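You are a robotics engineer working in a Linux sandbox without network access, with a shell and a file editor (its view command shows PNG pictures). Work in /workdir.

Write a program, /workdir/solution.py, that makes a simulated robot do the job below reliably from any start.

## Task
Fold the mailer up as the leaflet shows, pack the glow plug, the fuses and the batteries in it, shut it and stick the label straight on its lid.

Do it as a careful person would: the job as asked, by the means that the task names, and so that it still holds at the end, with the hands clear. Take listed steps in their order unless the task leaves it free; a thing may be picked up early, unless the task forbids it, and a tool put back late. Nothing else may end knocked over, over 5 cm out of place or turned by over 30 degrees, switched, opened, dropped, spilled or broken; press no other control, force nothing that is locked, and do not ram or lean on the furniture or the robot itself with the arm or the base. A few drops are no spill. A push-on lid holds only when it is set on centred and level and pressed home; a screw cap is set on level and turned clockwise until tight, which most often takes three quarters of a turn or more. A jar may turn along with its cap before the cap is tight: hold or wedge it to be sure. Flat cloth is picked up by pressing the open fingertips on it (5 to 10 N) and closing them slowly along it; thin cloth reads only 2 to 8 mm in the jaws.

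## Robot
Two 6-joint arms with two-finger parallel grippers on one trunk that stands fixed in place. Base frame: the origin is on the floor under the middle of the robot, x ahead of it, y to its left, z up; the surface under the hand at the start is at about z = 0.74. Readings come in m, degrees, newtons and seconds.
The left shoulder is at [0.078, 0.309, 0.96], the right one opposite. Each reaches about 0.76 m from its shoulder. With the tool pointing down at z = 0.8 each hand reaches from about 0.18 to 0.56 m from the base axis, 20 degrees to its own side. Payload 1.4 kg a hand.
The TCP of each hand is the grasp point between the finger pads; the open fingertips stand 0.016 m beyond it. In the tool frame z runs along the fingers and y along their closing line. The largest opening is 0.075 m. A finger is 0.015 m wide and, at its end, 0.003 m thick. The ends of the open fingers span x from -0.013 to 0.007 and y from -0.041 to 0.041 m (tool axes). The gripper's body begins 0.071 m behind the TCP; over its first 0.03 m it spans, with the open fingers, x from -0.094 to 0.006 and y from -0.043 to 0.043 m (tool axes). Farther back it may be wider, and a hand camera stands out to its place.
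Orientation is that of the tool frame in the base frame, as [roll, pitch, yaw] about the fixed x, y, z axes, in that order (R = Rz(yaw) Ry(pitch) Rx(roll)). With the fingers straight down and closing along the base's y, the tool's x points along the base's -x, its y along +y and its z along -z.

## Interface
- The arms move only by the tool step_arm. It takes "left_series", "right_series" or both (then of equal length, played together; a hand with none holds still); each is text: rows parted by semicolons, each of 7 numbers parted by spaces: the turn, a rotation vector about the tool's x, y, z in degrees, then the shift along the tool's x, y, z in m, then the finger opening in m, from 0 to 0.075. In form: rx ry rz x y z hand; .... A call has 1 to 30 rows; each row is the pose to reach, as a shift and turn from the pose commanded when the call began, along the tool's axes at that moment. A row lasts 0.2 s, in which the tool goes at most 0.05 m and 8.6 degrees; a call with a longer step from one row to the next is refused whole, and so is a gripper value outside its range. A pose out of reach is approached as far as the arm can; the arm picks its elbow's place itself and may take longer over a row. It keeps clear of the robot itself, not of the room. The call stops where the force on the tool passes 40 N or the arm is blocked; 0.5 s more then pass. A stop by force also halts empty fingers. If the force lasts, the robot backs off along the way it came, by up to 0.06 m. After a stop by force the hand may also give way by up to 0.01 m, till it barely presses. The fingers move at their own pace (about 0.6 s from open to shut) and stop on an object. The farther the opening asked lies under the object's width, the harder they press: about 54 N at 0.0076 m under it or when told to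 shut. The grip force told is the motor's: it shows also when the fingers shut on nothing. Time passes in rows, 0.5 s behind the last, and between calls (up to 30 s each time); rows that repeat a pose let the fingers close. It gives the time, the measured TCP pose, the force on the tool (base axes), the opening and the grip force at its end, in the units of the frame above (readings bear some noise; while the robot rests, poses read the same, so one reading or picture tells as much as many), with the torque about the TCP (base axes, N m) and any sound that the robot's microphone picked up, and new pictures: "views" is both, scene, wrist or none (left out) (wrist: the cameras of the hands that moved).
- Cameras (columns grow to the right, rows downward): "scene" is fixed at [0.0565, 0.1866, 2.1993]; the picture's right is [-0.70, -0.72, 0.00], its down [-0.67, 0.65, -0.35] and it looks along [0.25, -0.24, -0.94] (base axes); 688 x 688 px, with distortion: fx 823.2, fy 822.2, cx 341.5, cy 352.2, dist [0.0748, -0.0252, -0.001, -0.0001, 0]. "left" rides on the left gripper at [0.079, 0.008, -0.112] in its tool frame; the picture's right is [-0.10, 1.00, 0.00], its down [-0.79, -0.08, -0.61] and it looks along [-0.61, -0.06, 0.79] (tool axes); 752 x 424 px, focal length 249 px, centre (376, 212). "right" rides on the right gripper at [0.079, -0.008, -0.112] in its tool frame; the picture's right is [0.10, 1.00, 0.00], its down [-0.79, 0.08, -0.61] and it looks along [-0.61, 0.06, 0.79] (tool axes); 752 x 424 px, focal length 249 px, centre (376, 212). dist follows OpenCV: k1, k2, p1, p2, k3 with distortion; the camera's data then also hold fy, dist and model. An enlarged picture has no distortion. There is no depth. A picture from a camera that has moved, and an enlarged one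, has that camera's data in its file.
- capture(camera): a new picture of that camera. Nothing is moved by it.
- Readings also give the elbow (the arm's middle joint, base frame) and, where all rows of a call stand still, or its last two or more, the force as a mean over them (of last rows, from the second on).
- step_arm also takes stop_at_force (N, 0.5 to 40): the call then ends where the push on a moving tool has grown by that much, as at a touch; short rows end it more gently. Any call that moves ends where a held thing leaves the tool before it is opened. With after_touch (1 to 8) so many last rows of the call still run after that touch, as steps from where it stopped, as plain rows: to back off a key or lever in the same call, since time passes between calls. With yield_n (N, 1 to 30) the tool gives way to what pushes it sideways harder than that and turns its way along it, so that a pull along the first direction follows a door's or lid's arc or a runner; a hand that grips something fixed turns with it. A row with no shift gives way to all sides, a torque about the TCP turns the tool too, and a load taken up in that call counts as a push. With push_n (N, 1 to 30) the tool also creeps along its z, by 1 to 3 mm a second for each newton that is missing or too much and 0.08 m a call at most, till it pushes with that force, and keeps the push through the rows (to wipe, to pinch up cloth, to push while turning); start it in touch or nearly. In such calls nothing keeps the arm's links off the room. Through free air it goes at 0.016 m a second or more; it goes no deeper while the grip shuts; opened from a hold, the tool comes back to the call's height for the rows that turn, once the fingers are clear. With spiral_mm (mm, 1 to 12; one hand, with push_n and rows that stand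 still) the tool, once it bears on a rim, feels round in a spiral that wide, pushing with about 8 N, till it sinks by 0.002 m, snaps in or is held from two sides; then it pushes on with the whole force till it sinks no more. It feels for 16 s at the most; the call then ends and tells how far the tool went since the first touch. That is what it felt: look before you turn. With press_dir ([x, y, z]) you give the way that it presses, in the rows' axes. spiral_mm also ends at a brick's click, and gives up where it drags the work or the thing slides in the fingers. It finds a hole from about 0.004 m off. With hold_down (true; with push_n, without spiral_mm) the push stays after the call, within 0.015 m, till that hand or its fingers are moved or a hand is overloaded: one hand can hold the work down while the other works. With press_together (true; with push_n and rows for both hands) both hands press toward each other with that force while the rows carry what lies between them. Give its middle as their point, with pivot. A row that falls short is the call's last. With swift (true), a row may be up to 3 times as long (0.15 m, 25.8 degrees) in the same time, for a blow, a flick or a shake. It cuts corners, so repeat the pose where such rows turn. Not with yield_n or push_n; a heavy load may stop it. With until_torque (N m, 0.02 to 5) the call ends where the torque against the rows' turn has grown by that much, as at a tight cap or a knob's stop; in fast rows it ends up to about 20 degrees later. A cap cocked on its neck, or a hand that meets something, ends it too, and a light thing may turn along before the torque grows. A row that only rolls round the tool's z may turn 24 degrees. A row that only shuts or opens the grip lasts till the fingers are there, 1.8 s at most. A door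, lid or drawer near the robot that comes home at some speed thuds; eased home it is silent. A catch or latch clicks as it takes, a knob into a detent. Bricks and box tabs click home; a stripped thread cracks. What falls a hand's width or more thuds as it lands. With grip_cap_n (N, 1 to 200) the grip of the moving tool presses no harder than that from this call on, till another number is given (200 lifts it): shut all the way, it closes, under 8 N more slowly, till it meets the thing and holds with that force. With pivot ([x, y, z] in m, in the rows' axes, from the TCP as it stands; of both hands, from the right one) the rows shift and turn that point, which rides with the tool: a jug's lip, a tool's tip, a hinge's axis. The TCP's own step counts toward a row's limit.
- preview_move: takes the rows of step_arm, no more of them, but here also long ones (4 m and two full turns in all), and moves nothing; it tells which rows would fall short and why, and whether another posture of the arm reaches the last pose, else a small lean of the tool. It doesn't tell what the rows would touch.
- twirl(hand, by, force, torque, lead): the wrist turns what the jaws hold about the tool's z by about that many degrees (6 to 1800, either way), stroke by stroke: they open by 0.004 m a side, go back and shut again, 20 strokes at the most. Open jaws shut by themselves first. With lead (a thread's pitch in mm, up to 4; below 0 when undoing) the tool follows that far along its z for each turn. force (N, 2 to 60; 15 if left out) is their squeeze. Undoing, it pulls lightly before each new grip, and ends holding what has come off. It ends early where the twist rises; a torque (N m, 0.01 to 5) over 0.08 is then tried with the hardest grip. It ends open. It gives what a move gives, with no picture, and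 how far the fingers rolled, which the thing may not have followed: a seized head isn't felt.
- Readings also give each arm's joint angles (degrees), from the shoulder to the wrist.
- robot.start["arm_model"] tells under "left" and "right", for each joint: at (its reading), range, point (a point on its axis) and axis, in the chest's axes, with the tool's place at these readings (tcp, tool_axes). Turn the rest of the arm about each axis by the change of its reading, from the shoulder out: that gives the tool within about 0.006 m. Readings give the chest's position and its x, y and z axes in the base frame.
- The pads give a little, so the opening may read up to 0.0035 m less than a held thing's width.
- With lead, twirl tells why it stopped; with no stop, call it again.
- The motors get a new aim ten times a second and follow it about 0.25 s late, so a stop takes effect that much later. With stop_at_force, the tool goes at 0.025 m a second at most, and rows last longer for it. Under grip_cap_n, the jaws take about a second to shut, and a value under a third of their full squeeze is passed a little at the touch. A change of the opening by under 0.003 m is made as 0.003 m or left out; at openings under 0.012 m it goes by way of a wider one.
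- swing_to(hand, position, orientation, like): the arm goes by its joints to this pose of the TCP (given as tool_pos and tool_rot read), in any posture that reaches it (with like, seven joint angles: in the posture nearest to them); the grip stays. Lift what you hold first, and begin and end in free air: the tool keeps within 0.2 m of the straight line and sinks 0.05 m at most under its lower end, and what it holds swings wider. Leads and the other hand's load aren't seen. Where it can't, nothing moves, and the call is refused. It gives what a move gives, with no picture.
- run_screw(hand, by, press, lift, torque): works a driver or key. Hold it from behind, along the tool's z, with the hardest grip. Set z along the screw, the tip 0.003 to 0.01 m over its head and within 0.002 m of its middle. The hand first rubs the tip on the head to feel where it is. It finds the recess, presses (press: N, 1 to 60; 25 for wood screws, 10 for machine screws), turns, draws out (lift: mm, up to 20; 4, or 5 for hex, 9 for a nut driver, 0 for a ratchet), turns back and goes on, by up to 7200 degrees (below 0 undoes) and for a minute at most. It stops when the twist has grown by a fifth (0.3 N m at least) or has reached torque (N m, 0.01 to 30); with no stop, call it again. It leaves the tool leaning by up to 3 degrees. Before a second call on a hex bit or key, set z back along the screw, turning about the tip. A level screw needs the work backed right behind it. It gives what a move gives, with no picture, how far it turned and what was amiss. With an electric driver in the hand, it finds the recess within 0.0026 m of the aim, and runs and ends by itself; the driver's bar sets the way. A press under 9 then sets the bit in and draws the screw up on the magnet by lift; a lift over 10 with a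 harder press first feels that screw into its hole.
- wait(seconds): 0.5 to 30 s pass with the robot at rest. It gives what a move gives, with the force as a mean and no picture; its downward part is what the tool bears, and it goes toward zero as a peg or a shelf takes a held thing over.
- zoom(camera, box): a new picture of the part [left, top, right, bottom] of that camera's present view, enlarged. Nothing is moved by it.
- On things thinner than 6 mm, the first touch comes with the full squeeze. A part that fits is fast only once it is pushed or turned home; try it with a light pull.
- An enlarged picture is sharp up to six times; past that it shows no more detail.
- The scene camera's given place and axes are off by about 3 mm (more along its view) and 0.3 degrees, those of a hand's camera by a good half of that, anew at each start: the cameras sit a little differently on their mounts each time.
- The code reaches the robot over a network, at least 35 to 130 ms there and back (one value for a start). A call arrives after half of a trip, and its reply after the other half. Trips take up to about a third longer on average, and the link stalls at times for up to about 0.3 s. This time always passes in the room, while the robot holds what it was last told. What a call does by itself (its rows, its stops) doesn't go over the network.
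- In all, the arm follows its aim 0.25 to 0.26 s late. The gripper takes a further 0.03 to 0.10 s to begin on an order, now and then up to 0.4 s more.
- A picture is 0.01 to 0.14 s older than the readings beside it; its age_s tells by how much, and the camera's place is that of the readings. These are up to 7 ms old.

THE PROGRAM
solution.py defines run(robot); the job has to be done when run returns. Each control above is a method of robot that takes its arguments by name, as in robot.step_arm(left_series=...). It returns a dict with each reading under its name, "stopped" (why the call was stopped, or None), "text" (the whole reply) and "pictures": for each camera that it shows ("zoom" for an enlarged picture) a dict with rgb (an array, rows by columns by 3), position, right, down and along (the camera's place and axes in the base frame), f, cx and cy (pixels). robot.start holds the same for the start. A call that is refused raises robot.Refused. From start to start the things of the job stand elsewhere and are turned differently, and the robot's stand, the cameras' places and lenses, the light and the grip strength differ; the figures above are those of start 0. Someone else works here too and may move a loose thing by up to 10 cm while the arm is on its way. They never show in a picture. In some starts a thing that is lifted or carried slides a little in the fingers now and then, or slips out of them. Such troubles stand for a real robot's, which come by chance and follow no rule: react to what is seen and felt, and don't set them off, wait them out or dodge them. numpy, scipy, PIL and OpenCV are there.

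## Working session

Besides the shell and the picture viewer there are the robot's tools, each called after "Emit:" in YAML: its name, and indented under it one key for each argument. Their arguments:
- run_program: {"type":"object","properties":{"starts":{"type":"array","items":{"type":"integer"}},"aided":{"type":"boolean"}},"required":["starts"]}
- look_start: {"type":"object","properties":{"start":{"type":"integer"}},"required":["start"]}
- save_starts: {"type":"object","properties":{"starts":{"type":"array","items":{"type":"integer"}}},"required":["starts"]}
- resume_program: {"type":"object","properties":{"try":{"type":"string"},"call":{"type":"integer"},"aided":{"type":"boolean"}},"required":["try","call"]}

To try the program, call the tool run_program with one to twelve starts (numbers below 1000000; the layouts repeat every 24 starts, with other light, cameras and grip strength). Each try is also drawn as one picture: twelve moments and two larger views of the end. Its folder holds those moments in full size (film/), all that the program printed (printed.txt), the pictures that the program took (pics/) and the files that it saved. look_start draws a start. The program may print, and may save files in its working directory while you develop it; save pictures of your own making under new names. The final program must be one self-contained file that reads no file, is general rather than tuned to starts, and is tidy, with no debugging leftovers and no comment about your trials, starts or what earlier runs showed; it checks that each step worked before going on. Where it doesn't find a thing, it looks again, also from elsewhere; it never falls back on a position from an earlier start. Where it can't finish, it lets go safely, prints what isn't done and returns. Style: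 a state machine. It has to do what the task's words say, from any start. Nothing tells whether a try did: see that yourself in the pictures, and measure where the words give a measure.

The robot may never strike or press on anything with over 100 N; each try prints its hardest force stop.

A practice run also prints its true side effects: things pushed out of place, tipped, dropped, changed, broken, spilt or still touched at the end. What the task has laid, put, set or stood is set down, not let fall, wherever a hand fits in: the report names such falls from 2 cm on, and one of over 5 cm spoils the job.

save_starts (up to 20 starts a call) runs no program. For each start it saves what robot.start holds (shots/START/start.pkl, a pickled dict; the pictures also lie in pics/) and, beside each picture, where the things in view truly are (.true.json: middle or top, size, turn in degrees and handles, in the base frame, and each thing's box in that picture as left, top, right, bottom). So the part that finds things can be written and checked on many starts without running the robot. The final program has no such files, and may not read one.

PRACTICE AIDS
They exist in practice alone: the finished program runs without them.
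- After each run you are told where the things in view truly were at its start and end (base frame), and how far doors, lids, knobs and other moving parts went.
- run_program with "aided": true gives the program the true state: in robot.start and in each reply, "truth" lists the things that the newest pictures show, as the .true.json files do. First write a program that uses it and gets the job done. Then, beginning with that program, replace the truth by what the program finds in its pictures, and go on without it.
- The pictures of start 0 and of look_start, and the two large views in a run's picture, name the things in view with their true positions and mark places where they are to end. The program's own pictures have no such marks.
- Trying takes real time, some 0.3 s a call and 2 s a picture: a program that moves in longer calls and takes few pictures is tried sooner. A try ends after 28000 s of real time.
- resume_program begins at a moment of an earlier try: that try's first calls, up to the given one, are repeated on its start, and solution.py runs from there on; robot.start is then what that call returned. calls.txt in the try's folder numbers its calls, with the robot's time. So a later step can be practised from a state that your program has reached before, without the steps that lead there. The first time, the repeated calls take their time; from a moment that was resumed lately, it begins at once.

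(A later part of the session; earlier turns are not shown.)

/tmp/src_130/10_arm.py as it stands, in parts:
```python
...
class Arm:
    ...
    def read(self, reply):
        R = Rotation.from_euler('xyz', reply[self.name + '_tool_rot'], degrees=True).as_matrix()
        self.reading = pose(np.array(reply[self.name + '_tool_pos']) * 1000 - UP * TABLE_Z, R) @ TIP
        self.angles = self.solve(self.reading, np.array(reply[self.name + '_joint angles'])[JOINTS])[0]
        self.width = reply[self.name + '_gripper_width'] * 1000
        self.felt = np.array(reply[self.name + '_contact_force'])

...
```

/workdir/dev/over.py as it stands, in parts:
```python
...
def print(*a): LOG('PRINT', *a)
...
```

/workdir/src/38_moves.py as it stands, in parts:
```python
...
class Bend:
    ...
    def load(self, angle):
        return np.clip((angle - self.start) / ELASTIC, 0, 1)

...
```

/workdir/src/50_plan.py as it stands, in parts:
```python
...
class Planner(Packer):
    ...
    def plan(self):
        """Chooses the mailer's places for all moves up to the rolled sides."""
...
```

```bash
cd /workdir; cat src/35_things.py | sed -n 1,145p; grep -n "1[45][0-9][0-9]\.[0-9]" runs/138_start210/calls.txt | sed -n 60,110p | cut -c1-200
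```

```text
# ---------------------------------------------------------------- the cartons and the label

def patches(mask):
    return cv2.findContours(mask, cv2.RETR_EXTERNAL, cv2.CHAIN_APPROX_NONE)[0]


class Thing:
    """A block of known size and colour that lies level. T is the pose of its middle, or None while it is not found."""

    def __init__(self, name, size, height, tint=None):
        self.name, self.size, self.height, self.tint = name, np.array(size, float), height, tint
        self.corners = np.array([(x, y, z) for x in (-1, 1) for y in (-1, 1) for z in (-1, 1)]) * self.size / 2
        self.T = None
        self.overlooked = 0     # how often in a row a close look has failed to show it

    def mask(self, picture):
        """The pixels that have its colour, and the white print among them."""
        table = (picture.light > 4.2) & (picture.warmth < picture.card_warmth)
        tint = picture.log[..., ::2] - picture.log[..., 1:2]
        tint = tint - np.median(tint[table], 0)
        share = tint @ unit(self.tint)
        share = share * (share > 0.9 * np.linalg.norm(tint, axis=2)) / np.linalg.norm(self.tint)
        core = cv2.morphologyEx((share > 0.45).astype(np.uint8), cv2.MORPH_OPEN, np.ones((2, 2), np.uint8))
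        near = cv2.dilate(core, cv2.getStructuringElement(cv2.MORPH_ELLIPSE, (23, 23))) > 0
        bright = picture.light > np.median(picture.light[table]) + 0.28
        return (core > 0) | near & (bright | (share > 0.3) & (picture.light > np.median(picture.light[table]) - 0.1))

    def plausible(self, picture, C, T):
        return True

    def distance(self, X, T=None):
        """How far points lie from it, or would if it had this pose."""
        return np.linalg.norm(np.maximum(abs(apply(inv(self.T if T is None else T), X)) - self.size / 2, 0), axis=-1)

    def outline(self, picture, C, T):
        U = picture.pixels(apply(T, self.corners), C)
        return U[cv2.convexHull(U.astype(np.float32), returnPoints=False).ravel()]

    def blobs(self, picture, C, convex):
        """For each patch of about the right size: its place, its rim and the pixels to a millimetre there."""
        mask = cv2.morphologyEx(self.mask(picture).astype(np.uint8), cv2.MORPH_CLOSE, np.ones((7, 7), np.uint8))
        for rim in patches(mask) if convex else ():
            cv2.fillConvexPoly(mask, cv2.convexHull(rim), 1)
        for rim in patches(mask):
            ray = C[:3, :3] @ np.r_[(rim[:, 0].mean(0) - picture.centre) / picture.focal, 1]
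            depth = (self.height - C[2, 3]) / min(ray[2], -1e-3)
            if len(rim) > 20 and 0 < depth < 2500:
                T = pose(C[:3, 3] + depth * ray)
                if 0.3 < cv2.contourArea(rim) / cv2.contourArea(self.outline(picture, C, T).astype(np.float32)) < 2.5:
                    yield T[:3, 3], rim[:, 0].astype(float), picture.focal[0] / depth

    def sight(self, picture, C, convex=False):
        """Its pose in a picture taken from the camera pose C, or None."""
        found = []
        for place, rim, scale in self.blobs(picture, C, convex):
            tolerance = 1 + scale

            def placed(x):
                return pose(place + x[:3], turn(UP * x[3]))

            def misses(x):
                return (outside(self.outline(picture, C, placed(x)), rim) + 0.5) / tolerance

            for yaw in range(0, 360, 60):
                x = np.array([0, 0, 0, yaw], float)
                for width in (8, 8, 4, 4, 2, 2, 1, 1, 1):
                    J, r = slope(misses, x), misses(x)
                    weighted = J.T / (1 + (r / width) ** 2) ** 2
                    x -= np.linalg.solve(weighted @ J + np.diag([0.01, 0.01, 0.3, 0.01]), weighted @ r + [0, 0, 0.3 * x[2], 0])
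                T = placed(x)
                outline = self.outline(picture, C, T)
                marks = np.vstack([np.linspace(a, b, 2 + int(np.linalg.norm(b - a)))
                                   for a, b in zip(outline, np.roll(outline, -1, 0))])
                share = (cKDTree(rim).query(marks)[0] < tolerance + 0.5).mean()
                if share > 0.7 and abs(x[2]) < 0.06 * abs(C[2, 3] - self.height) + 5 and self.plausible(picture, C, T):
                    found.append((share, T))
        return max(found, key=lambda entry: entry[0])[1] if found else None


class Label(Thing):
    """The label. On its feeder, its y points from its free end into the feeder."""

    def __init__(self, height=75, on_feeder=True):
        super().__init__('label', (62, 84, 0.2), height)
        self.on_feeder = on_feeder

    def distance(self, X, T=None):
        """How far points lie from the feeder, with the label on it."""
        return np.linalg.norm(np.maximum(abs(apply(inv(self.T), X) - [0, 30, -37]) - [61, 72, 38], 0), axis=-1)

    def mask(self, picture):
        return picture.light > np.percentile(picture.light, 99.8) - 0.3

    def plausible(self, picture, C, T):
        """It lies as it did; or the dark feeder lies round its far end, and the lighter table beyond its free end."""
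        if not self.on_feeder:
            return True
        if self.T is not None and gap(self.T, T)[0] < 35:
            return gap(self.T, T)[1] < 90
        spots = np.array([(x, y, 0) for x in (-42, -20, 0, 20, 42) for y in (10, 30, 55, 80) if y > 50 or abs(x) > 40])
        far, near = (picture.sample(picture.light, picture.pixels(apply(T, spots * way), C)) for way in (1, -1))
        dark, warmth = np.percentile(far, 75), picture.sample(picture.warmth, picture.pixels(apply(T, spots), C))
        return (np.median(warmth) < picture.card_warmth and dark < np.percentile(picture.light, 99.8) - 0.9
                and dark < np.percentile(near, 90) - 0.2)


class Carton(Thing):
    """One of the goods. It is set down at x in the mailer: along the front wall, or behind that and across."""

    def __init__(self, name, size, tint, x, in_front):
        super().__init__(name, size, size[2] / 2, tint)
        self.x, self.in_front, self.packed = x, in_front, False
        self.leans = (12, 25, 0) if in_front else (40, 30, 22)

    def sight(self, picture, C, convex=False):
        """Print on a shaded face leaves bays in its patch; these are filled if it does not fit with them."""
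        T = super().sight(picture, C, convex)
        return super().sight(picture, C, True) if T is None else T

    def rim(self):
        """Points round it, where it lies."""
        corners = apply(self.T, self.corners[[0, 2, 6, 4, 0]] * [1, 1, 0])
        return np.vstack([np.linspace(a, b, 8) for a, b in zip(corners, corners[1:])])

    def shows_inside(self, picture, C):
        """Tells whether a camera above the mailer, with this pose in the mailer's frame, sees it between the walls."""
        solid = cv2.morphologyEx(self.mask(picture).astype(np.uint8), cv2.MORPH_OPEN, np.ones((3, 3), np.uint8))
        rays = np.c_[(np.argwhere(solid)[:, ::-1] - picture.centre) / picture.focal, np.ones(solid.sum())] @ C[:3, :3].T
        depth = (2 * self.height - C[2, 3]) / np.minimum(rays[:, 2], -1e-3)
        inside = outside(OUTLINE['base'], C[:3, 3] + depth[:, None] * rays) < -4
        return ((depth[inside] / picture.focal[0]) ** 2).sum() > 0.16 * self.size[0] * self.size[1]

    def berths(self):
        """The hand's poses in which it can be set down, leaning away from the lid."""
        if self.in_front:
            return [pose([self.x, y, 0], attitude(180, (180, 12), (-90, roll))) for y, roll in ((-5, 13), (1, 18), (7, 23))]
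        return [pose([self.x, y, 0], attitude(-90, (-90, lean))) for y, lean in ((16, 41), (12, 40), (8, 38))]


def goods():
    return [Carton('glow plug', (100, 22, 19), (-0.72, -0.47), 0, True),
            Carton('fuses', (60, 40, 16), (1.08, -0.04), -28, False),
            Carton('batteries', (50, 36, 16), (-0.5, 0.58), 29, False)]
988:988 1497.5 s wait
989:989 1497.6 s capture
990:990 1498.9 s step_arm
991:991 1500.0 s wait
992:992 1501.1 s wait
993:993 1501.2 s capture
994:994 1502.7 s step_arm
995:995 1503.8 s wait
996:996 1504.6 s step_arm
997:997 1505.7 s wait
998:998 1506.5 s step_arm
999:999 1507.5 s wait
1000:1000 1510.9 s step_arm
1001:1001 1511.8 s step_arm
1002:1002 1513.9 s step_arm
1003:1003 1514.7 s step_arm
1004:1004 1516.2 s step_arm
1005:1005 1517.0 s step_arm
1006:1006 1521.2 s step_arm
1007:1007 1522.2 s wait
1008:1008 1523.0 s swing_to
1009:1009 1524.1 s wait
1010:1010 1524.9 s swing_to
1011:1011 1526.0 s wait
1012:1012 1526.1 s capture
1013:1013 1526.2 s capture
1014:1014 1532.7 s step_arm
1015:1015 1533.8 s wait
1016:1016 1536.8 s step_arm
1017:1017 1537.9 s wait
1018:1018 1538.0 s capture
1019:1019 1538.1 s capture
1020:1020 1541.0 s step_arm
1021:1021 1542.1 s wait
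1022:1022 1543.0 s step_arm
1023:1023 1544.1 s wait
1024:1024 1544.9 s step_arm
1025:1025 1546.0 s wait
1026:1026 1546.8 s step_arm
1027:1027 1548.6 s step_arm
1028:1028 1550.3 s step_arm
1029:1029 1551.6 s step_arm
1030:1030 1552.8 s step_arm
1031:1031 1554.7 s step_arm
1032:1032 1555.8 s wait
1033:1033 1556.9 s wait
1034:1034 1557.0 s capture
1035:1035 1557.0 s capture
1036:1036 1560.1 s step_arm
1037:1037 1561.2 s wait
1038:1038 1566.2 s step_arm
```

```bash
cd /workdir; ls runs/138_start210/pics | grep -E "^(98|99|100|101)[0-9]" ; ls runs/138_start210/state_* | tail -14; cat dev/x9.py | head -30
```

```text
1000_right.json
1000_right.png
1012_left.json
1012_left.png
1013_right.json
1013_right.png
1018_left.json
1018_left.png
1019_right.json
1019_right.png
987_left.json
987_left.png
988_right.json
988_right.png
991_left.json
991_left.png
992_right.json
992_right.png
995_left.json
995_left.png
996_right.json
996_right.png
999_left.json
999_left.png
runs/138_start210/state_210_6065_take_stock417.pkl
runs/138_start210/state_210_6228_recover425.pkl
runs/138_start210/state_210_6339_take_stock436.pkl
runs/138_start210/state_210_6621_recover444.pkl
runs/138_start210/state_210_6731_take_stock455.pkl
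runs/138_start210/state_210_7230_take_stock479.pkl
runs/138_start210/state_210_7565_take_stock498.pkl
runs/138_start210/state_210_794_take_stock65.pkl
runs/138_start210/state_210_7952_take_stock521.pkl
runs/138_start210/state_210_8353_take_stock545.pkl
runs/138_start210/state_210_8650_take_stock565.pkl
runs/138_start210/state_210_8947_take_stock585.pkl
runs/138_start210/state_210_9276_take_stock606.pkl
runs/138_start210/state_210_9930_take_stock644.pkl
_step=Job.step
def step(self,state):
    n=DEV.n;t=time.time();A=dict(self.angles);new=_step(self,state)
    if DEV.n>n or getattr(DEV,'dry',0) and state!='take_stock' and time.time()-t>1:
        DEV.states=getattr(DEV,'states',0)+1;M=self.mailer.M;T=true_angles()
        LOG('--',state,*(['>',new] if new!='take_stock' else []),'|',*['%s=%.0f%s'%(short(k),v,'(%.0f)'%T[k] if k in T else '') for k,v in self.angles.items() if abs(v-A[k])>3 or abs(v-T.get(k,v))>6],'@%.0f,%.0f,%.0f'%(M[0,3],M[1,3],bearing(M[:3,0])),*([true_place()] if T else []),'c%d'%(DEV.n+DEV.snap))
        if not getattr(DEV,'dry',0):
            if DEV.snap: SNAP(230)
            SAVE('%s%d'%(new,DEV.n))
    return 'done' if new in DEV.stop else new
Job.step=step;DEV.stop=();DEV.snap=True
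def experiment(robot):
    w,name=begin(robot,Job)
    if name: Job.survey=lambda self:name.rstrip('0123456789').replace('done','take_stock')
    w.run()
```

```bash
cd /workdir; ls runs/138_start210/pics | sort -n | tail -60 | tr '\n' ' '; echo; ls runs/138_start210/state_* | sed 's/.*state_//' | sort -t_ -k2 -n | tail -14 | tr '\n' ' '; grep -n "capture" runs/138_start210/calls.txt | sed -n '/ 14[0-9][0-9]\./p' | tail -5
```

```text
1187_scene.json 1187_scene.png 1190_right.json 1190_right.png 1191_scene.json 1191_scene.png 1194_right.json 1194_right.png 1195_scene.json 1195_scene.png 1198_right.json 1198_right.png 1199_scene.json 1199_scene.png 1202_right.json 1202_right.png 1203_scene.json 1203_scene.png 1211_left.json 1211_left.png 1212_right.json 1212_right.png 1220_right.json 1220_right.png 1223_right.json 1223_right.png 1232_right.json 1232_right.png 1237_left.json 1237_left.png 1238_right.json 1238_right.png 1258_left.json 1258_left.png 1259_right.json 1259_right.png 1269_left.json 1269_left.png 1270_right.json 1270_right.png 1271_left.json 1271_left.png 1272_right.json 1272_right.png 1273_scene.json 1273_scene.png 1277_left.json 1277_left.png 1278_right.json 1278_right.png 1287_left.json 1287_left.png 1288_right.json 1288_right.png 1289_left.json 1289_left.png 1290_right.json 1290_right.png 1291_scene.json 1291_scene.png 
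210_14376_take_stock953.pkl 210_14811_take_stock981.pkl 210_15118_recover1001.pkl 210_15260_take_stock1013.pkl 210_15569_take_stock1035.pkl 210_15989_recover1073.pkl 210_16075_take_stock1081.pkl 210_16365_take_stock1102.pkl 210_16806_recover1141.pkl 210_16907_take_stock1150.pkl 210_17250_take_stock1170.pkl 210_17523_take_stock1191.pkl 210_17736_take_stock1210.pkl 210_17924_take_stock1228.pkl 957:957 1446.5 s capture
958:958 1446.6 s capture
980:980 1481.2 s capture
981:981 1481.3 s capture
989:989 1497.6 s capture
```

```bash
cd /workdir; python3 - <<'EOF'
import glob,json,cv2,numpy as np
fs=sorted(glob.glob('runs/138_start210/pics/*_right.png'),key=lambda f:int(f.split('/')[-1].split('_')[0]))
for f in fs[-32:]:
    j=json.load(open(f[:-4]+'.json')); print(f.split('/')[-1], {k:j[k] for k in j if k in('t','time','age_s')}, np.round(j['position'],3))
EOF
```

```text
1081_right.png {'age_s': 0.134} [ 0.339 -0.077  0.911]
1097_right.png {'age_s': 0.121} [ 0.339 -0.123  0.972]
1104_right.png {'age_s': 0.109} [ 0.286 -0.349  0.965]
1109_right.png {'age_s': 0.125} [ 0.322 -0.372  1.092]
1113_right.png {'age_s': 0.129} [ 0.323 -0.298  1.086]
1117_right.png {'age_s': 0.124} [ 0.22  -0.253  1.115]
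1121_right.png {'age_s': 0.13} [ 0.229 -0.431  1.115]
1125_right.png {'age_s': 0.129} [ 0.347 -0.436  1.086]
1130_right.png {'age_s': 0.129} [ 0.448 -0.348  1.041]
1134_right.png {'age_s': 0.114} [ 0.412 -0.195  1.038]
1143_right.png {'age_s': 0.112} [ 0.211 -0.363  1.033]
1149_right.png {'age_s': 0.13} [ 0.32  -0.089  0.91 ]
1164_right.png {'age_s': 0.129} [ 0.338 -0.2    0.967]
1173_right.png {'age_s': 0.118} [ 0.315 -0.291  0.96 ]
1178_right.png {'age_s': 0.122} [ 0.324 -0.372  1.09 ]
1182_right.png {'age_s': 0.136} [ 0.324 -0.296  1.084]
1186_right.png {'age_s': 0.108} [ 0.221 -0.25   1.114]
1190_right.png {'age_s': 0.124} [ 0.232 -0.429  1.113]
1194_right.png {'age_s': 0.139} [ 0.347 -0.435  1.086]
1198_right.png {'age_s': 0.121} [ 0.449 -0.348  1.039]
1202_right.png {'age_s': 0.139} [ 0.414 -0.192  1.036]
1212_right.png {'age_s': 0.134} [ 0.215 -0.465  1.029]
1220_right.png {'age_s': 0.109} [ 0.316 -0.293  0.957]
1223_right.png {'age_s': 0.114} [ 0.323 -0.293  0.916]
1232_right.png {'age_s': 0.118} [ 0.306 -0.289  0.993]
1238_right.png {'age_s': 0.138} [ 0.323 -0.052  0.99 ]
1259_right.png {'age_s': 0.14} [ 0.308 -0.246  0.894]
1270_right.png {'age_s': 0.114} [ 0.308 -0.247  0.931]
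1272_right.png {'age_s': 0.108} [ 0.308 -0.247  0.931]
1278_right.png {'age_s': 0.127} [ 0.304 -0.243  0.892]
1288_right.png {'age_s': 0.125} [ 0.308 -0.243  0.931]
1290_right.png {'age_s': 0.125} [ 0.308 -0.243  0.931]
```

```bash
cd /workdir; python3 - <<'EOF'
import glob,json,cv2,numpy as np
fs=sorted(glob.glob('runs/138_start210/pics/*_right.png'),key=lambda f:int(f.split('/')[-1].split('_')[0]))
for f in fs[-38:-30]:
    j=json.load(open(f[:-4]+'.json')); print(f.split('/')[-1], np.round(j['position'],3))
I=[cv2.imread(f) for f in fs[-36:-30]]
cv2.imwrite('dev/a.png',np.vstack([np.hstack(I[i:i+2]) for i in (0,2,4)]))
EOF
```

```text
1013_right.png [ 0.357 -0.162  1.004]
1019_right.png [ 0.455 -0.102  1.044]
1042_right.png [ 0.214 -0.342  1.032]
1050_right.png [ 0.323 -0.496  0.933]
1054_right.png [ 0.319 -0.502  0.901]
1075_right.png [ 0.214 -0.346  1.026]
1081_right.png [ 0.339 -0.077  0.911]
1097_right.png [ 0.339 -0.123  0.972]
```

View /workdir/dev/a.png

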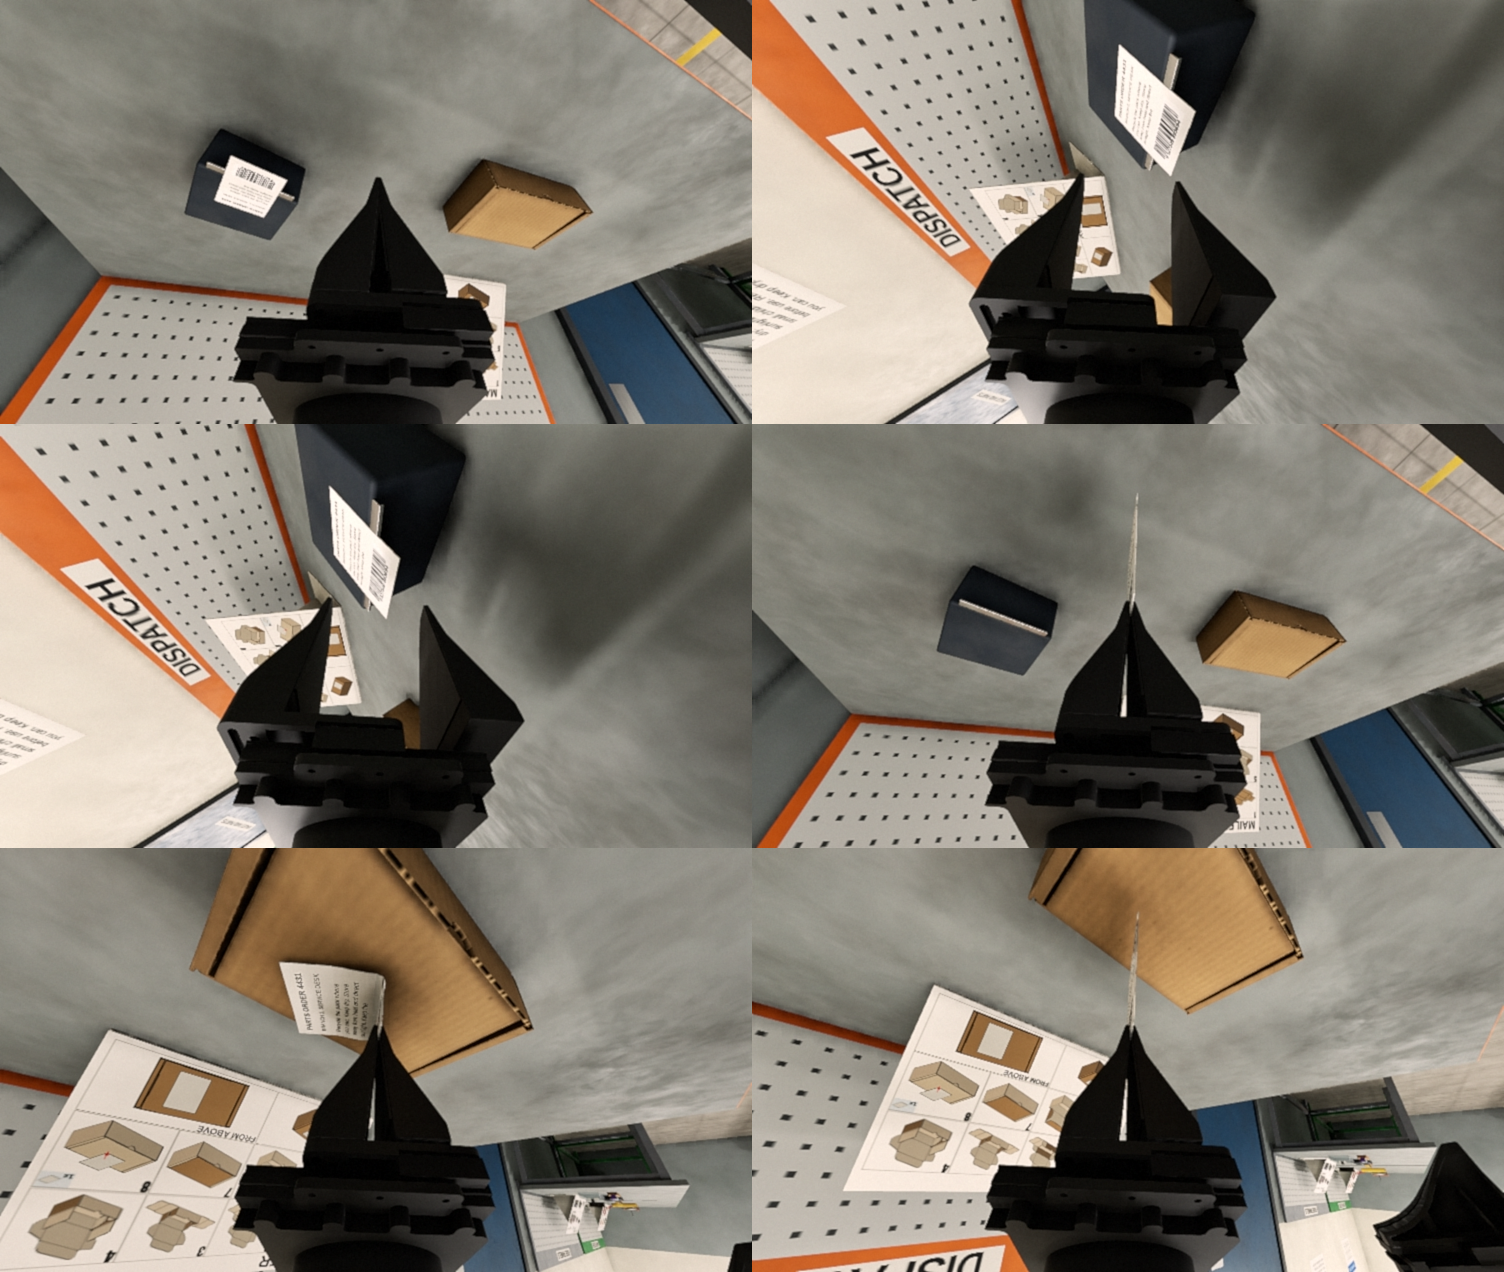

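```bash
cd /workdir; sed -n 1,75p src/30_vision.py; grep -n "def camera" -A12 src/30_vision.py; cat dev/lib.py | head -30
```

```text
# ---------------------------------------------------------------- pictures

class Picture:
    """One picture with its camera's data, and the colour measures that tell card from the rest."""

    def __init__(self, data, camera, arm):
        self.camera = camera
        self.rgb = np.asarray(data['rgb'])
        self.size = np.array(self.rgb.shape[1::-1])
        self.focal = np.array([data['f'], data.get('fy', data['f'])])
        self.centre = np.array([data['cx'], data['cy']]) - 0.5
        self.distortion = data.get('dist')
        self.pose = pose(np.array(data['position']) * 1000 - UP * TABLE_Z,
                         rigid([data['right'], data['down'], data['along']]))
        self.log = np.log(cv2.GaussianBlur(self.rgb.astype(np.float32), (0, 0), 0.8) + 10)
        self.light = self.log.mean(2)
        self.warmth = self.log[..., 0] - self.log[..., 2]
        counts, edges = np.histogram(self.warmth[self.light > 4.2], np.arange(-0.4, 0.4, 0.02))
        self.card_warmth = edges[counts.argmax()] + 0.25
        self.dark = 3.8 if camera == 'scene' else np.median(self.light[300:380, 320:430]) + 0.35
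        self.own_hand = np.zeros_like(self.light)       # where the hand that carries the camera hides the view
        for part in hand_parts(arm.width) if arm else ():
            corners = self.pixels(apply(arm.reading, part), self.pose).round().astype(np.int32)
            cv2.fillConvexPoly(self.own_hand, cv2.convexHull(corners), 1)
        self.own_hand = cv2.dilate(self.own_hand, np.ones((7, 7)))

    def pixels(self, X, C):
        """Where points appear to a camera whose pose, in the points' frame, is C."""
        Y = (X - C[:3, 3]) @ C[:3, :3]
        x = Y[..., :2] / np.maximum(Y[..., 2:], 1)
        if self.distortion is not None:
            k1, k2, p1, p2, k3 = self.distortion
            r, a, b = np.minimum((x * x).sum(-1, keepdims=True), 1), x[..., :1], x[..., 1:]
            x = x * (1 + k1 * r + k2 * r ** 2 + k3 * r ** 3) + np.concatenate(
                [2 * p1 * a * b + p2 * (r + 2 * a * a), p1 * (r + 2 * b * b) + 2 * p2 * a * b], -1)
        return x * self.focal + self.centre

    def is_card(self):
        green = (self.log[..., 0] - self.log[..., 1]) / np.maximum(self.warmth, 0.01)
        return (self.warmth > self.card_warmth) & (self.warmth < self.card_warmth + 0.75) & (green < 0.6) & (self.light > 3.8)

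    def shows(self, U, border=3):
        return ((U > border) & (U < self.size - 1 - border)).all(-1)

    @staticmethod
    def sample(layer, U):
        return map_coordinates(layer, [U[..., 1], U[..., 0]], order=1, mode='nearest')


def edge_places(angles, chosen, faces):
    """Edge samples in the mailer's frame, on the given faces of the card, and their panels' axes."""
    frames = panel_frames(angles)
    F = np.array([frames[name] for name in PANELS])[EDGE_PANEL[chosen]]
    local = EDGE_POINT[chosen] + np.outer(faces, UP * HALF)
    return np.einsum('nij,nj->ni', F[:, :3, :3], local) + F[:, :3, 3], F[:, :3, :3]


def edges_in_view(picture, C, angles):
    """The edge samples a camera sees: number, face, pixel, outward normal, and whether no card lies behind."""
    eye, frames = C[:3, 3], panel_frames(angles)
    X, R = edge_places(angles, slice(None), np.zeros(len(EDGE_PANEL)))
    distance = np.linalg.norm(eye - X, axis=1)
    facing = ((eye - X) * R[:, :, 2]).sum(1) / distance
    faces = np.sign(facing)
    X = X + faces[:, None] * HALF * R[:, :, 2]
    U = picture.pixels(X, C)
    along = picture.pixels(X + np.einsum('nij,nj->ni', R, EDGE_TANGENT), C) - U
    out = picture.pixels(X + np.einsum('nij,nj->ni', R, EDGE_OUT), C) - U
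    length = np.linalg.norm(along, axis=1) + 1e-9
    N = np.c_[along[:, 1], -along[:, 0]] / length[:, None]
    N *= np.sign((N * out).sum(1))[:, None]
    folded = np.array([abs(angles.get(name, 0)) > 35 for name in PANELS])[EDGE_PANEL]
    seen = np.flatnonzero(((X - eye) @ C[:3, 2] > 25) & picture.shows(U) & (abs(facing) > 0.08)
226:    def camera(self, picture, x=None):
227-        """The true pose of the camera that has just taken this picture."""
228-        x = self.x if x is None else x
229-        if picture.camera == 'scene':
230-            error = x[self.SCENE]
231-            return picture.pose @ pose(error[:3], turn(error[3:]))
232-        arm = self.rig.arms[picture.camera]
233-        mount = inv(arm.forward(arm.angles)) @ picture.pose
234-        return arm.true_pose(x[self.OFFSETS[arm.name]]) @ mount @ pose(x[self.MOUNTS[arm.name]])
235-
236-    def search(self, picture, middle, span, twist):
237-        """The place (x, y, yaw) within these bounds at which the mailer's shape covers the most card."""
238-        C = self.camera(picture)
import numpy as np, cv2, time
from scipy.spatial.transform import Rotation as Rot

def rotv(v): return Rot.from_rotvec(v).as_matrix()
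def logr(R): return Rot.from_matrix(R).as_rotvec()
def rpy(a): return Rot.from_euler('xyz', a, degrees=True).as_matrix()
def torpy(R): return Rot.from_matrix(R).as_euler('xyz', degrees=True)
def unit(v):
    v=np.asarray(v,float); return v/np.linalg.norm(v)
def pose(p,R):
    T=np.eye(4);T[:3,:3]=R;T[:3,3]=p;return T
def frame(z,x):
    z=unit(z);x=unit(np.asarray(x,float)-z*np.dot(x,z));return np.stack([x,np.cross(z,x),z],1)
def inv(T):
    return pose(-T[:3,:3].T@T[:3,3],T[:3,:3].T)

class Kin:
    IDX=[0,1,3,4,5,6]
    def __init__(s,m,chest):
        s.at=np.radians(np.array(m['at'])[s.IDX]);s.rng=np.radians(np.array(m['range'])[s.IDX])
        s.pt=np.array(m['point'])[s.IDX]+chest;s.ax=np.array(m['axis'])[s.IDX];s.ax/=np.linalg.norm(s.ax,axis=1)[:,None]
        u,_,v=np.linalg.svd(np.array(m['tool_axes']).T);s.T0=pose(np.array(m['tcp'])+chest,u@v)
        s.K=[np.array([[0,-a[2],a[1]],[a[2],0,-a[0]],[-a[1],a[0],0]]) for a in s.ax];s.K2=[k@k for k in s.K]
    def fk(s,q,full=False):
        R=np.eye(3);t=np.zeros(3);P=[];A=[]
        for i in range(6):
            P.append(R@s.pt[i]+t);A.append(R@s.ax[i]);d=q[i]-s.at[i]
            r=np.eye(3)+np.sin(d)*s.K[i]+(1-np.cos(d))*s.K2[i]
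            t=t+R@(s.pt[i]-r@s.pt[i]);R=R@r
        T=pose(R@s.T0[:3,3]+t,R@s.T0[:3,:3])
```

```bash
cd /workdir; python3 - <<'EOF'
import glob,json,cv2,numpy as np
crops=[]
for d in sorted(glob.glob('runs/138_start*'))+sorted(glob.glob('runs/130_start*')):
    fs=sorted(glob.glob(d+'/pics/*_right.png'),key=lambda f:int(f.split('/')[-1].split('_')[0]))
    row=[]
    for f in fs[-9:]:
        row.append(cv2.imread(f)[150:320,340:415])
    crops.append(np.hstack(row))
crops=[np.pad(c,((0,2),(0,6),(0,0))) for c in crops]
cv2.imwrite('dev/a.png',np.hstack([np.vstack(crops[i:i+8]) for i in (0,8,16)]))
EOF
```

```text
(no output)
```

View /workdir/dev/a.png

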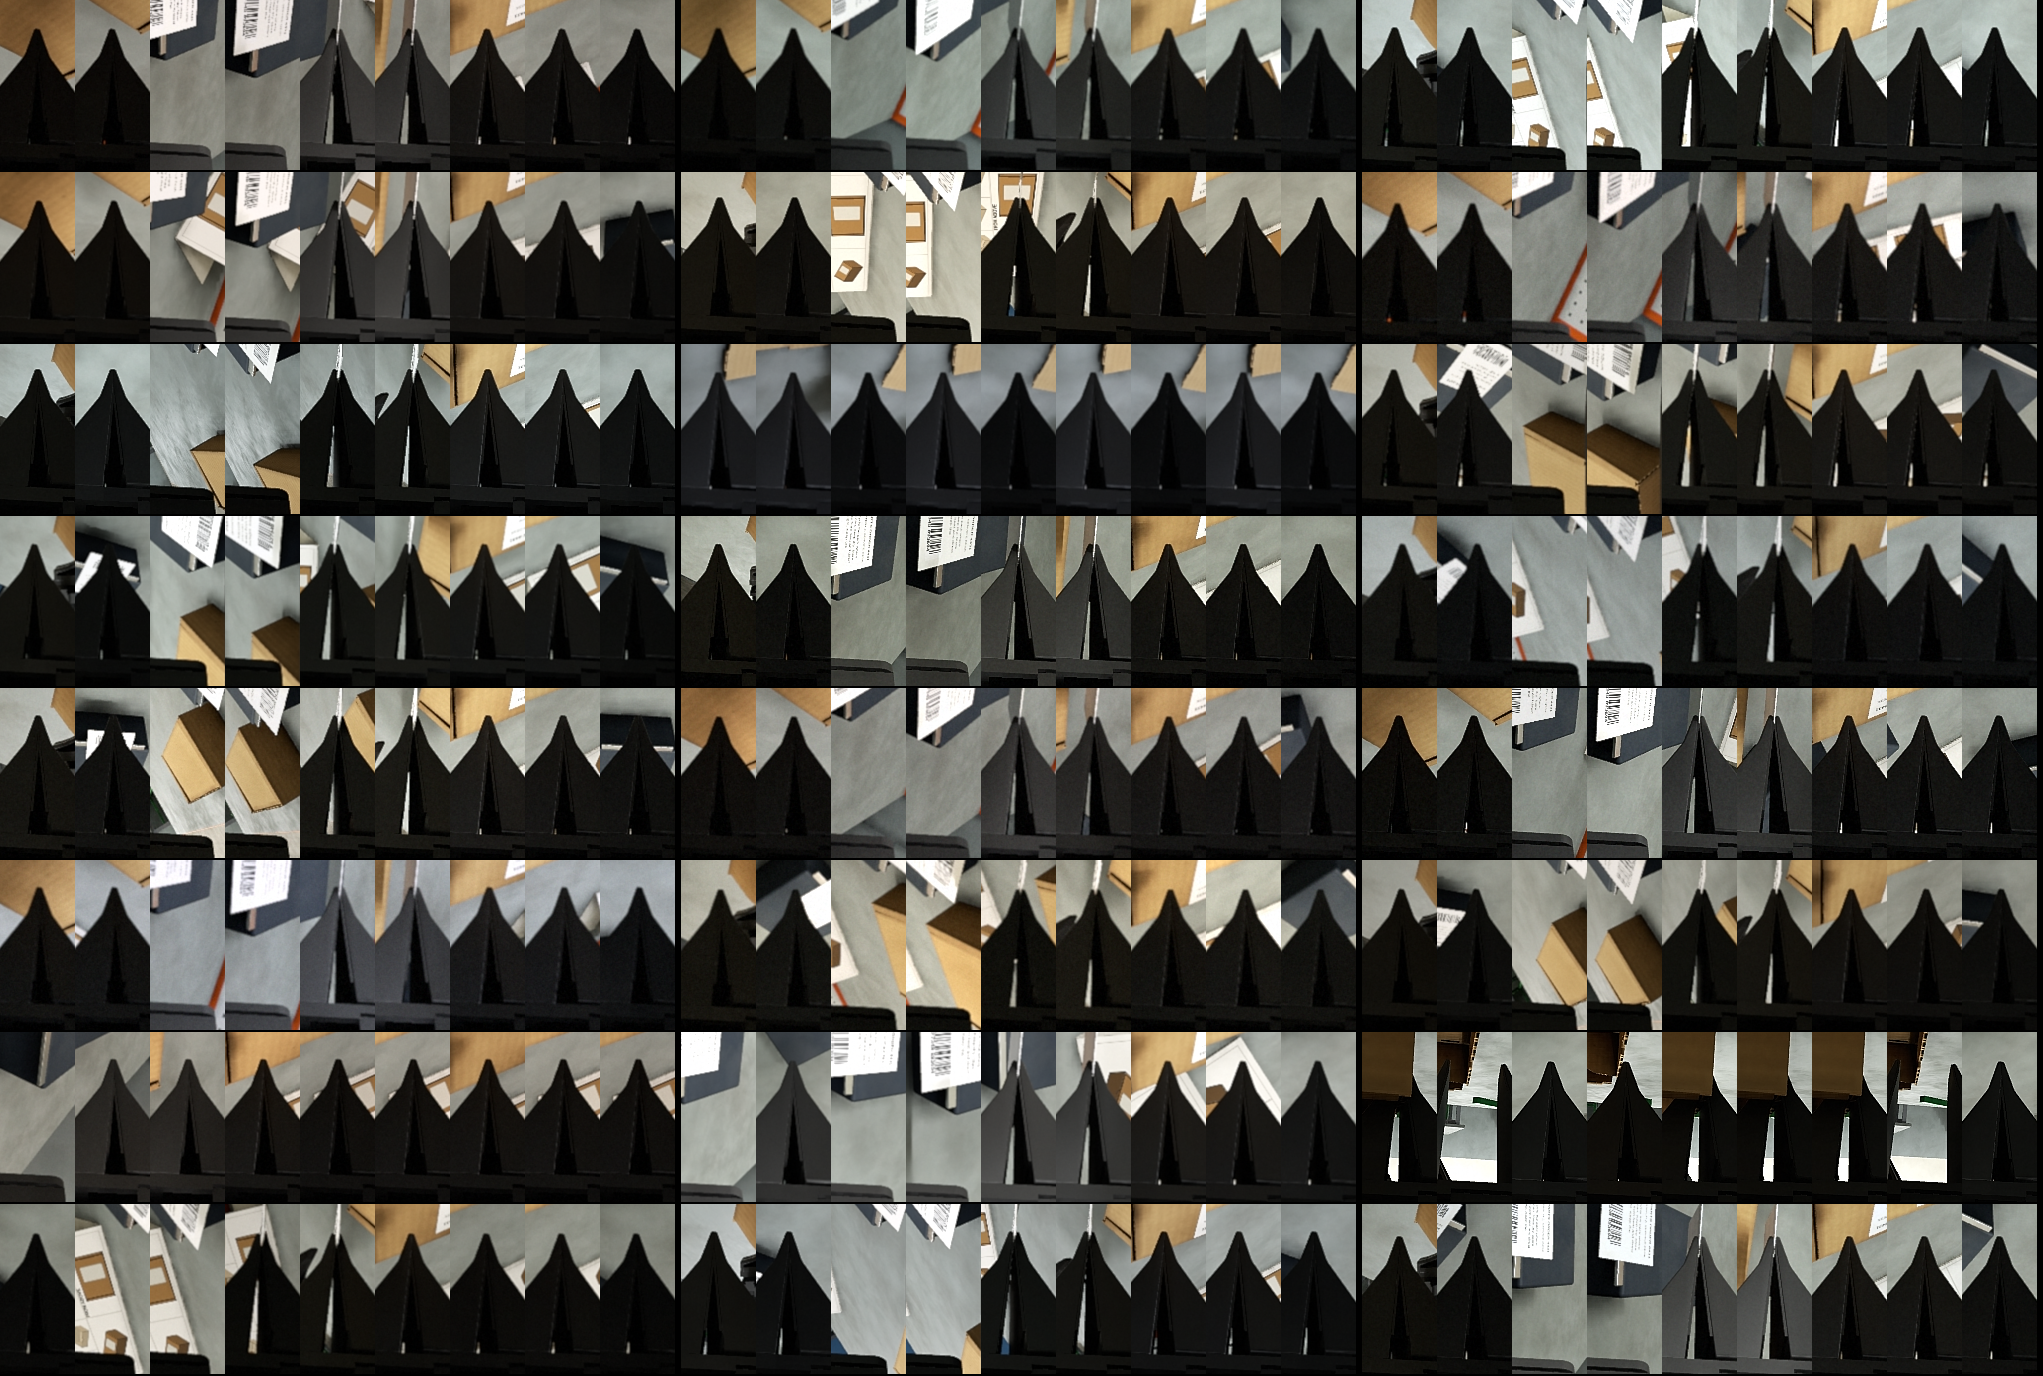

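```bash
cd /workdir; python3 - <<'EOF'
import glob,re,numpy as np,collections
rows=collections.defaultdict(list)
for f in glob.glob('runs/1[0-3][0-9]_start*/log.txt'):
    L=open(f).read().split('\n')
    for i,l in enumerate(L):
        m=re.match(r'\s*[\d.]+ touch (.*?) \[(.*?)\] F \[(.*?)\]',l)
        if m:
            e=np.array(m[2].split(),float);F=np.array(m[3].split(),float);n=m[1]
            nxt=' '.join(L[i+1:i+3])
            if 'outer' in n: n+=' lift' if '/17 ' in nxt else ' raise' if '/70' in nxt or 'TROUBLE' in nxt else ' roll'
            rows[n].append((np.linalg.norm(e),*e,*F,f.split('/')[1]))
for n,r in sorted(rows.items()):
    a=np.array([x[:7] for x in r])
    print(n,len(r),'|e| pct',np.percentile(a[:,0],[50,90,99]).round(1),'Fz',np.percentile(a[:,6],[50,90,99]).round(1),'n>9',(a[:,0]>9).sum(),'n>15',(a[:,0]>15).sum())
    for x in sorted(r,reverse=True)[:7]:
        if x[0]>11: print('      ',np.round(x[1:7],1),x[7])
EOF
grep -n -B6 -A3 "TROUBLE fold_ears" runs/138_start210/log.txt | cut -c1-200
```

```text
back 59 |e| pct [4.8 7.4 9.6] Fz [0.9 2.6 3.3] n>9 2 n>15 0
front 58 |e| pct [3.8 5.8 9.4] Fz [2.3 4.  5.6] n>9 1 n>15 0
left back ear 57 |e| pct [7.7 9.1 9.6] Fz [-2.  -1.  -0.3] n>9 6 n>15 0
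left front ear 57 |e| pct [3.7 5.1 5.9] Fz [2.  3.2 4.3] n>9 0 n>15 0
left outer lift 63 |e| pct [5.  6.  7.6] Fz [4.2 5.2 6.4] n>9 0 n>15 0
left outer raise 59 |e| pct [ 5.5 13.7 15.5] Fz [ 1.3  7.8 13.2] n>9 8 n>15 3
       [-13.2  -8.4   1.5  -9.1  -2.7   8.4] 138_start213
       [-12.1  -9.4   0.9  -8.6  -2.9   8.2] 129_start139
       [-13.6  -6.7   2.   -8.9  -3.    7.6] 138_start213
       [-13.   -7.1   1.9  -8.7  -1.8   8.6] 138_start213
       [-11.8  -8.    1.2  -9.6  -3.1   9. ] 138_start215
       [-11.4  -8.5   0.  -10.3  -6.2  13.8] 138_start210
       [-10.6  -8.4   1.7  -7.5  -2.6   7.7] 129_start139
left outer roll 54 |e| pct [5.  6.6 7.3] Fz [-1.   0.1  2.3] n>9 0 n>15 0
left wing 63 |e| pct [6.4 7.5 8.5] Fz [-1.  -0.4  0.2] n>9 0 n>15 0
right back ear 58 |e| pct [ 9.  11.4 12.6] Fz [-2.  -1.4 -1. ] n>9 29 n>15 0
       [ 4.2 -8.  -8.9 -0.1  6.  -2.7] 129_start145
       [ 1.8 -8.3 -9.2 -2.1  6.9 -2.2] 110_start112
       [ 3.1 -7.3 -9.6 -0.4  6.8 -3.1] 112_start128
       [ 2.1 -7.5 -8.7 -1.3  5.7 -2.3] 138_start213
       [  4.4  -1.  -10.6   0.1   6.5  -2.8] 138_start214
       [ 2.6 -8.  -7.8  0.4  6.3 -2.1] 104_start107
       [-0.1 -8.  -8.   0.2  5.9 -2.7] 110_start115
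right front ear 83 |e| pct [ 5.   7.2 18.8] Fz [1.5 2.  7.6] n>9 4 n>15 2
       [12.9  3.7 13.6  7.2 -5.5  7.4] 138_start210
       [11.7  6.  13.3  6.4 -5.1  8.3] 138_start210
right outer lift 67 |e| pct [ 5.4  7.9 51.3] Fz [3.3 4.4 4.8] n>9 5 n>15 4
       [-48.3   3.2  17.    3.1  -2.8   0.6] 125_start133
       [-48.1   3.5  17.4   3.7  -4.8   0.4] 125_start133
       [-47.    3.7  16.7   2.7  -4.    1.4] 125_start133
       [-45.2   0.9  12.8   2.5  -4.   -0.3] 125_start133
right outer raise 61 |e| pct [ 4.5 12.3 18.5] Fz [2.1 8.4 9.4] n>9 13 n>15 4
       [18.3  3.3 -1.1  7.8 -2.2  8.5] 138_start214
       [18.   4.  -1.   8.1 -1.9  8.9] 138_start214
       [16.9  3.  -0.9  7.2  0.1  8.4] 138_start214
       [16.6  3.1 -1.3  8.  -0.6 10.1] 138_start214
       [14.   2.  -1.3  3.6 -2.   5.4] 138_start214
       [12.  -3.2  1.1  7.2 -2.5  8.4] 129_start138
       [11.9 -3.   0.3  7.8 -1.3  8.6] 112_start122
right outer roll 56 |e| pct [4.3 5.4 6.5] Fz [1.8 2.2 2.9] n>9 0 n>15 0
right wing 71 |e| pct [6.2 7.5 8.6] Fz [-0.8 -0.4  0.2] n>9 1 n>15 0
183-597.6   see32 lr ok 788/102 d7,8,5 RF=6(6)
184-606.5   see33 lr ok 959/47 d4,4,1 RF=49(6)
185-606.5 -- fold_ears | RF=49(6) @440,55,-83 @446,62,-82 t0 c417
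186-613.8   see34 lr ok 813/81 d-3,0,0 RF=7(6)
187-620.3 hold l [-37.   -8.3   6.5] aim [-35.   -2.    6.5] F [-5.9 -2.1 20.3] | fr=81 ba=58 RF=6 @446,62,-82 t0
188-622.8 touch right front ear [12.9  3.7 13.6] F [ 7.2 -5.5  7.4]
189:622.8 TROUBLE fold_ears Trouble('the fingers did not get behind the right front ear') 
190-622.8 -- fold_ears > recover | fr=82(97) RF=49(18) @437,55,-83 @446,62,-82 t0 c425
191-633.9   see35 lr ok 936/47 d3,1,0 RF=48(6)
192-633.9   spot glow plug scene (array([529. , 437.2,   9.2]), 22)
--
195-633.9   spot fuses left (array([314.2, 447.1,   8.8]), 96)
196-633.9   spot batteries left (array([374. , 498. ,   6.3]), 112)
197-633.9 -- recover | RF=48(6) @440,56,-83 @446,62,-82 t0 c436
198-649.5   see36 lr ok 836/73 d-2,0,0 fl=24() RF=7(6)
199-659.6 hold l [-36.1  -9.    6.7] aim [-35.   -2.    6.5] F [-3.5 -1.8 22.1] | fr=81 ba=58 RF=6 @446,62,-82 t0
200-662.1 touch right front ear [11.7  6.  13.3] F [ 6.4 -5.1  8.3]
201:662.1 TROUBLE fold_ears Trouble('the fingers did not get behind the right front ear') 
202-662.1 -- fold_ears > recover | fr=83(96) fl=24 RF=48(22) @438,57,-82 @446,62,-82 t0 c444
203-673.1   see37 lr ok 934/42 d3,0,-0 fl=21() RF=9(8)
204-673.1   spot glow plug scene (array([529.2, 437.2,   9.2]), 22)
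```

```bash
cd /workdir; python3 - <<'EOF'
import glob,re
def short(n): return ''.join(w[0].upper() if w in ('left', 'right') else w[:2] for w in n.split()).replace('frea', 'F').replace('baea', 'B')
tot=0
for f in sorted(glob.glob('runs/1[0-3][0-9]_start*/log.txt')):
    est={};plan={};tr={}
    for l in open(f):
        if ' see' in l or ' -- ' in l:
            for n,v,t in re.findall(r'(\w+)=(-?\d+)(?:\((-?\d*)\))?',l):
                est[n]=int(v); tr[n]=t
            if ' -- ' in l: plan=dict(est)
        m=re.match(r'\s*[\d.]+ touch (.*?) \[(.*?)\]',l)
        if m:
            tot+=1;n=short(m[1])
            if abs(est.get(n,0)-plan.get(n,0))>9: print(f.split('/')[1],l.split()[0],n,'planned',plan.get(n,0),'close',est.get(n),'true',tr.get(n),m[2])
print(tot)
EOF
sed -n 160,186p runs/138_start210/log.txt | cut -c1-200
```

```text
110_start111 790.6 Rou planned 57 close 90 true 90 -2.2 -2.9  1.9
125_start131 648.2 LF planned 0 close 52 true -1 -0.9  0.8  3. 
125_start148 1184.5 Rwi planned 47 close 101 true 100 -1.9 -3.8 -2.1
125_start148 1237.8 Rwi planned 48 close 102 true 103 -2.5 -4.9 -2.3
138_start210 622.8 RF planned 49 close 7 true 6 12.9  3.7 13.6
138_start210 662.1 RF planned 48 close 7 true 6 11.7  6.  13.3
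866
545.1 hold l [-38.3  -7.5   5. ] aim [-35.   -2.    6.5] F [-1.1 -5.5 16.1] | fr=81 ba=68 @436,49,-88 t0
547.7 touch right back ear [ 0.7 -5.6 -5.8] F [ 0.7  6.2 -1.6]
549.6    stroke 76/60 off 16 push 1.8 out 0.0 r [108.   27.7  24.2] aim [110.9  44.9  30.9] F [ 1.6  2.6 -2.2] | fr=81 ba=78 RB=72 @436,49,-88 t0
551.1    stroke 101/100 off 2 push 0.8 out -1.0 r [89.5 35.2 32.8] aim [90.2 37.3 33.7] F [ 1.3 -1.6 -2.4] | fr=81 ba=65 RB=102 @436,49,-88 t0
552.3    stroke 119/125 off 4 push 0.7 out -1.3 r [80.8 43.5 32.6] aim [76.5 40.6 32.5] F [ 3.5 -3.3  1.4] | fr=81 ba=63 RB=121 @437,49,-88 t0
553.6    stroke 153/150 off 7 push 1.2 out -0.5 r [64.9 50.6 36.4] aim [67.1 47.8 29.8] F [ 3.1 -4.1  1.4] | fr=81 ba=56 RB=145 @437,49,-88 t0
557.2    dwell r [65.3 50.7 36.5] aim [67.1 47.8 29.8] F [ 1.9 -3.2  2.2] | fr=81 ba=56 RB=144 @437,49,-88 t0
563.6   see30 lr ok 659/41 d-0,-1,-1 ba=58(57) li=-2(0) fl=22()
563.6 -- fold_ears | ba=58(57) RB=82(82) @429,42,-89 @437,49,-88 t0 c390
571.2   see31 lr ok 759/58 d-0,1,-0
575.7 hold l [-36.7 -10.6   5.1] aim [-35.   -2.    6.5] F [-2.4 -0.1 21.8] | fr=81 ba=57 @437,49,-88 t0
578.3 touch right front ear [0.2 4.1 1.9] F [ 0.6 -3.3  1. ]
580.2    stroke 37/60 off 5 push 1.8 out 0.0 r [121.1 -56.6  30.1] aim [115.  -37.9  31.6] F [ 5.7 -5.9  3.5] | fr=97 ba=57 RF=18 @439,49,-87 t0
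581.7    stroke 55/100 off 1 push 3.8 out 0.0 r [118.2 -41.3  29.9] aim [ 90.2 -28.   32.9] F [8.3 1.9 4.5] | fr=98 ba=57 RF=18 RB=82 @444,53,-84 t0
583.0    stroke 92/125 off 24 push 5.8 out 0.1 r [ 90.2 -52.3  30.4] aim [ 80.9 -27.9  32.9] F [5.4 1.8 4. ] | fr=98 ba=57 RF=6 RB=82 @444,53,-84 t0
584.2    stroke 97/150 off 24 push 7.5 out 2.6 r [ 89.6 -51.8  29.9] aim [ 70.  -31.2  32.5] F [8.8 4.2 5.4] | fr=97 ba=57 RF=6 RB=82 @444,53,-84 t0
584.2    !hands 18 row 0/1
585.0    stroke 95/150 off 24 push 9.5 out 5.1 r [ 89.9 -51.7  29.8] aim [ 70.  -31.2  32.5] F [11.7  5.1  4. ] | fr=97 ba=57 RF=6 RB=82 @444,53,-84 t0
585.0    !hands 11 row 0/1
585.8    stroke 99/150 off 27 push 11.5 out 7.6 r [ 87.1 -54.6  29.5] aim [ 70.  -31.2  32.5] F [14.2  2.4  5. ] | fr=97 ba=57 RF=6 RB=82 @443,56,-85 t0
585.8    !hands 6 row 0/1
586.6    stroke 174/150 off 29 push 13.5 out 10.1 r [ 80.5 -61.5  29.5] aim [ 70.  -31.2  32.5] F [14.4  0.9  5.6] | fr=96 ba=57 RF=6 RB=82 @440,61,-87 t0
590.2    dwell r [ 79.  -63.3  29.4] aim [ 70.  -31.2  32.5] F [14.1  0.9  3.7] | fr=96 ba=57 RF=6 RB=82 @440,62,-88 t0
597.6   see32 lr ok 788/102 d7,8,5 RF=6(6)
606.5   see33 lr ok 959/47 d4,4,1 RF=49(6)
606.5 -- fold_ears | RF=49(6) @440,55,-83 @446,62,-82 t0 c417
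613.8   see34 lr ok 813/81 d-3,0,0 RF=7(6)
```

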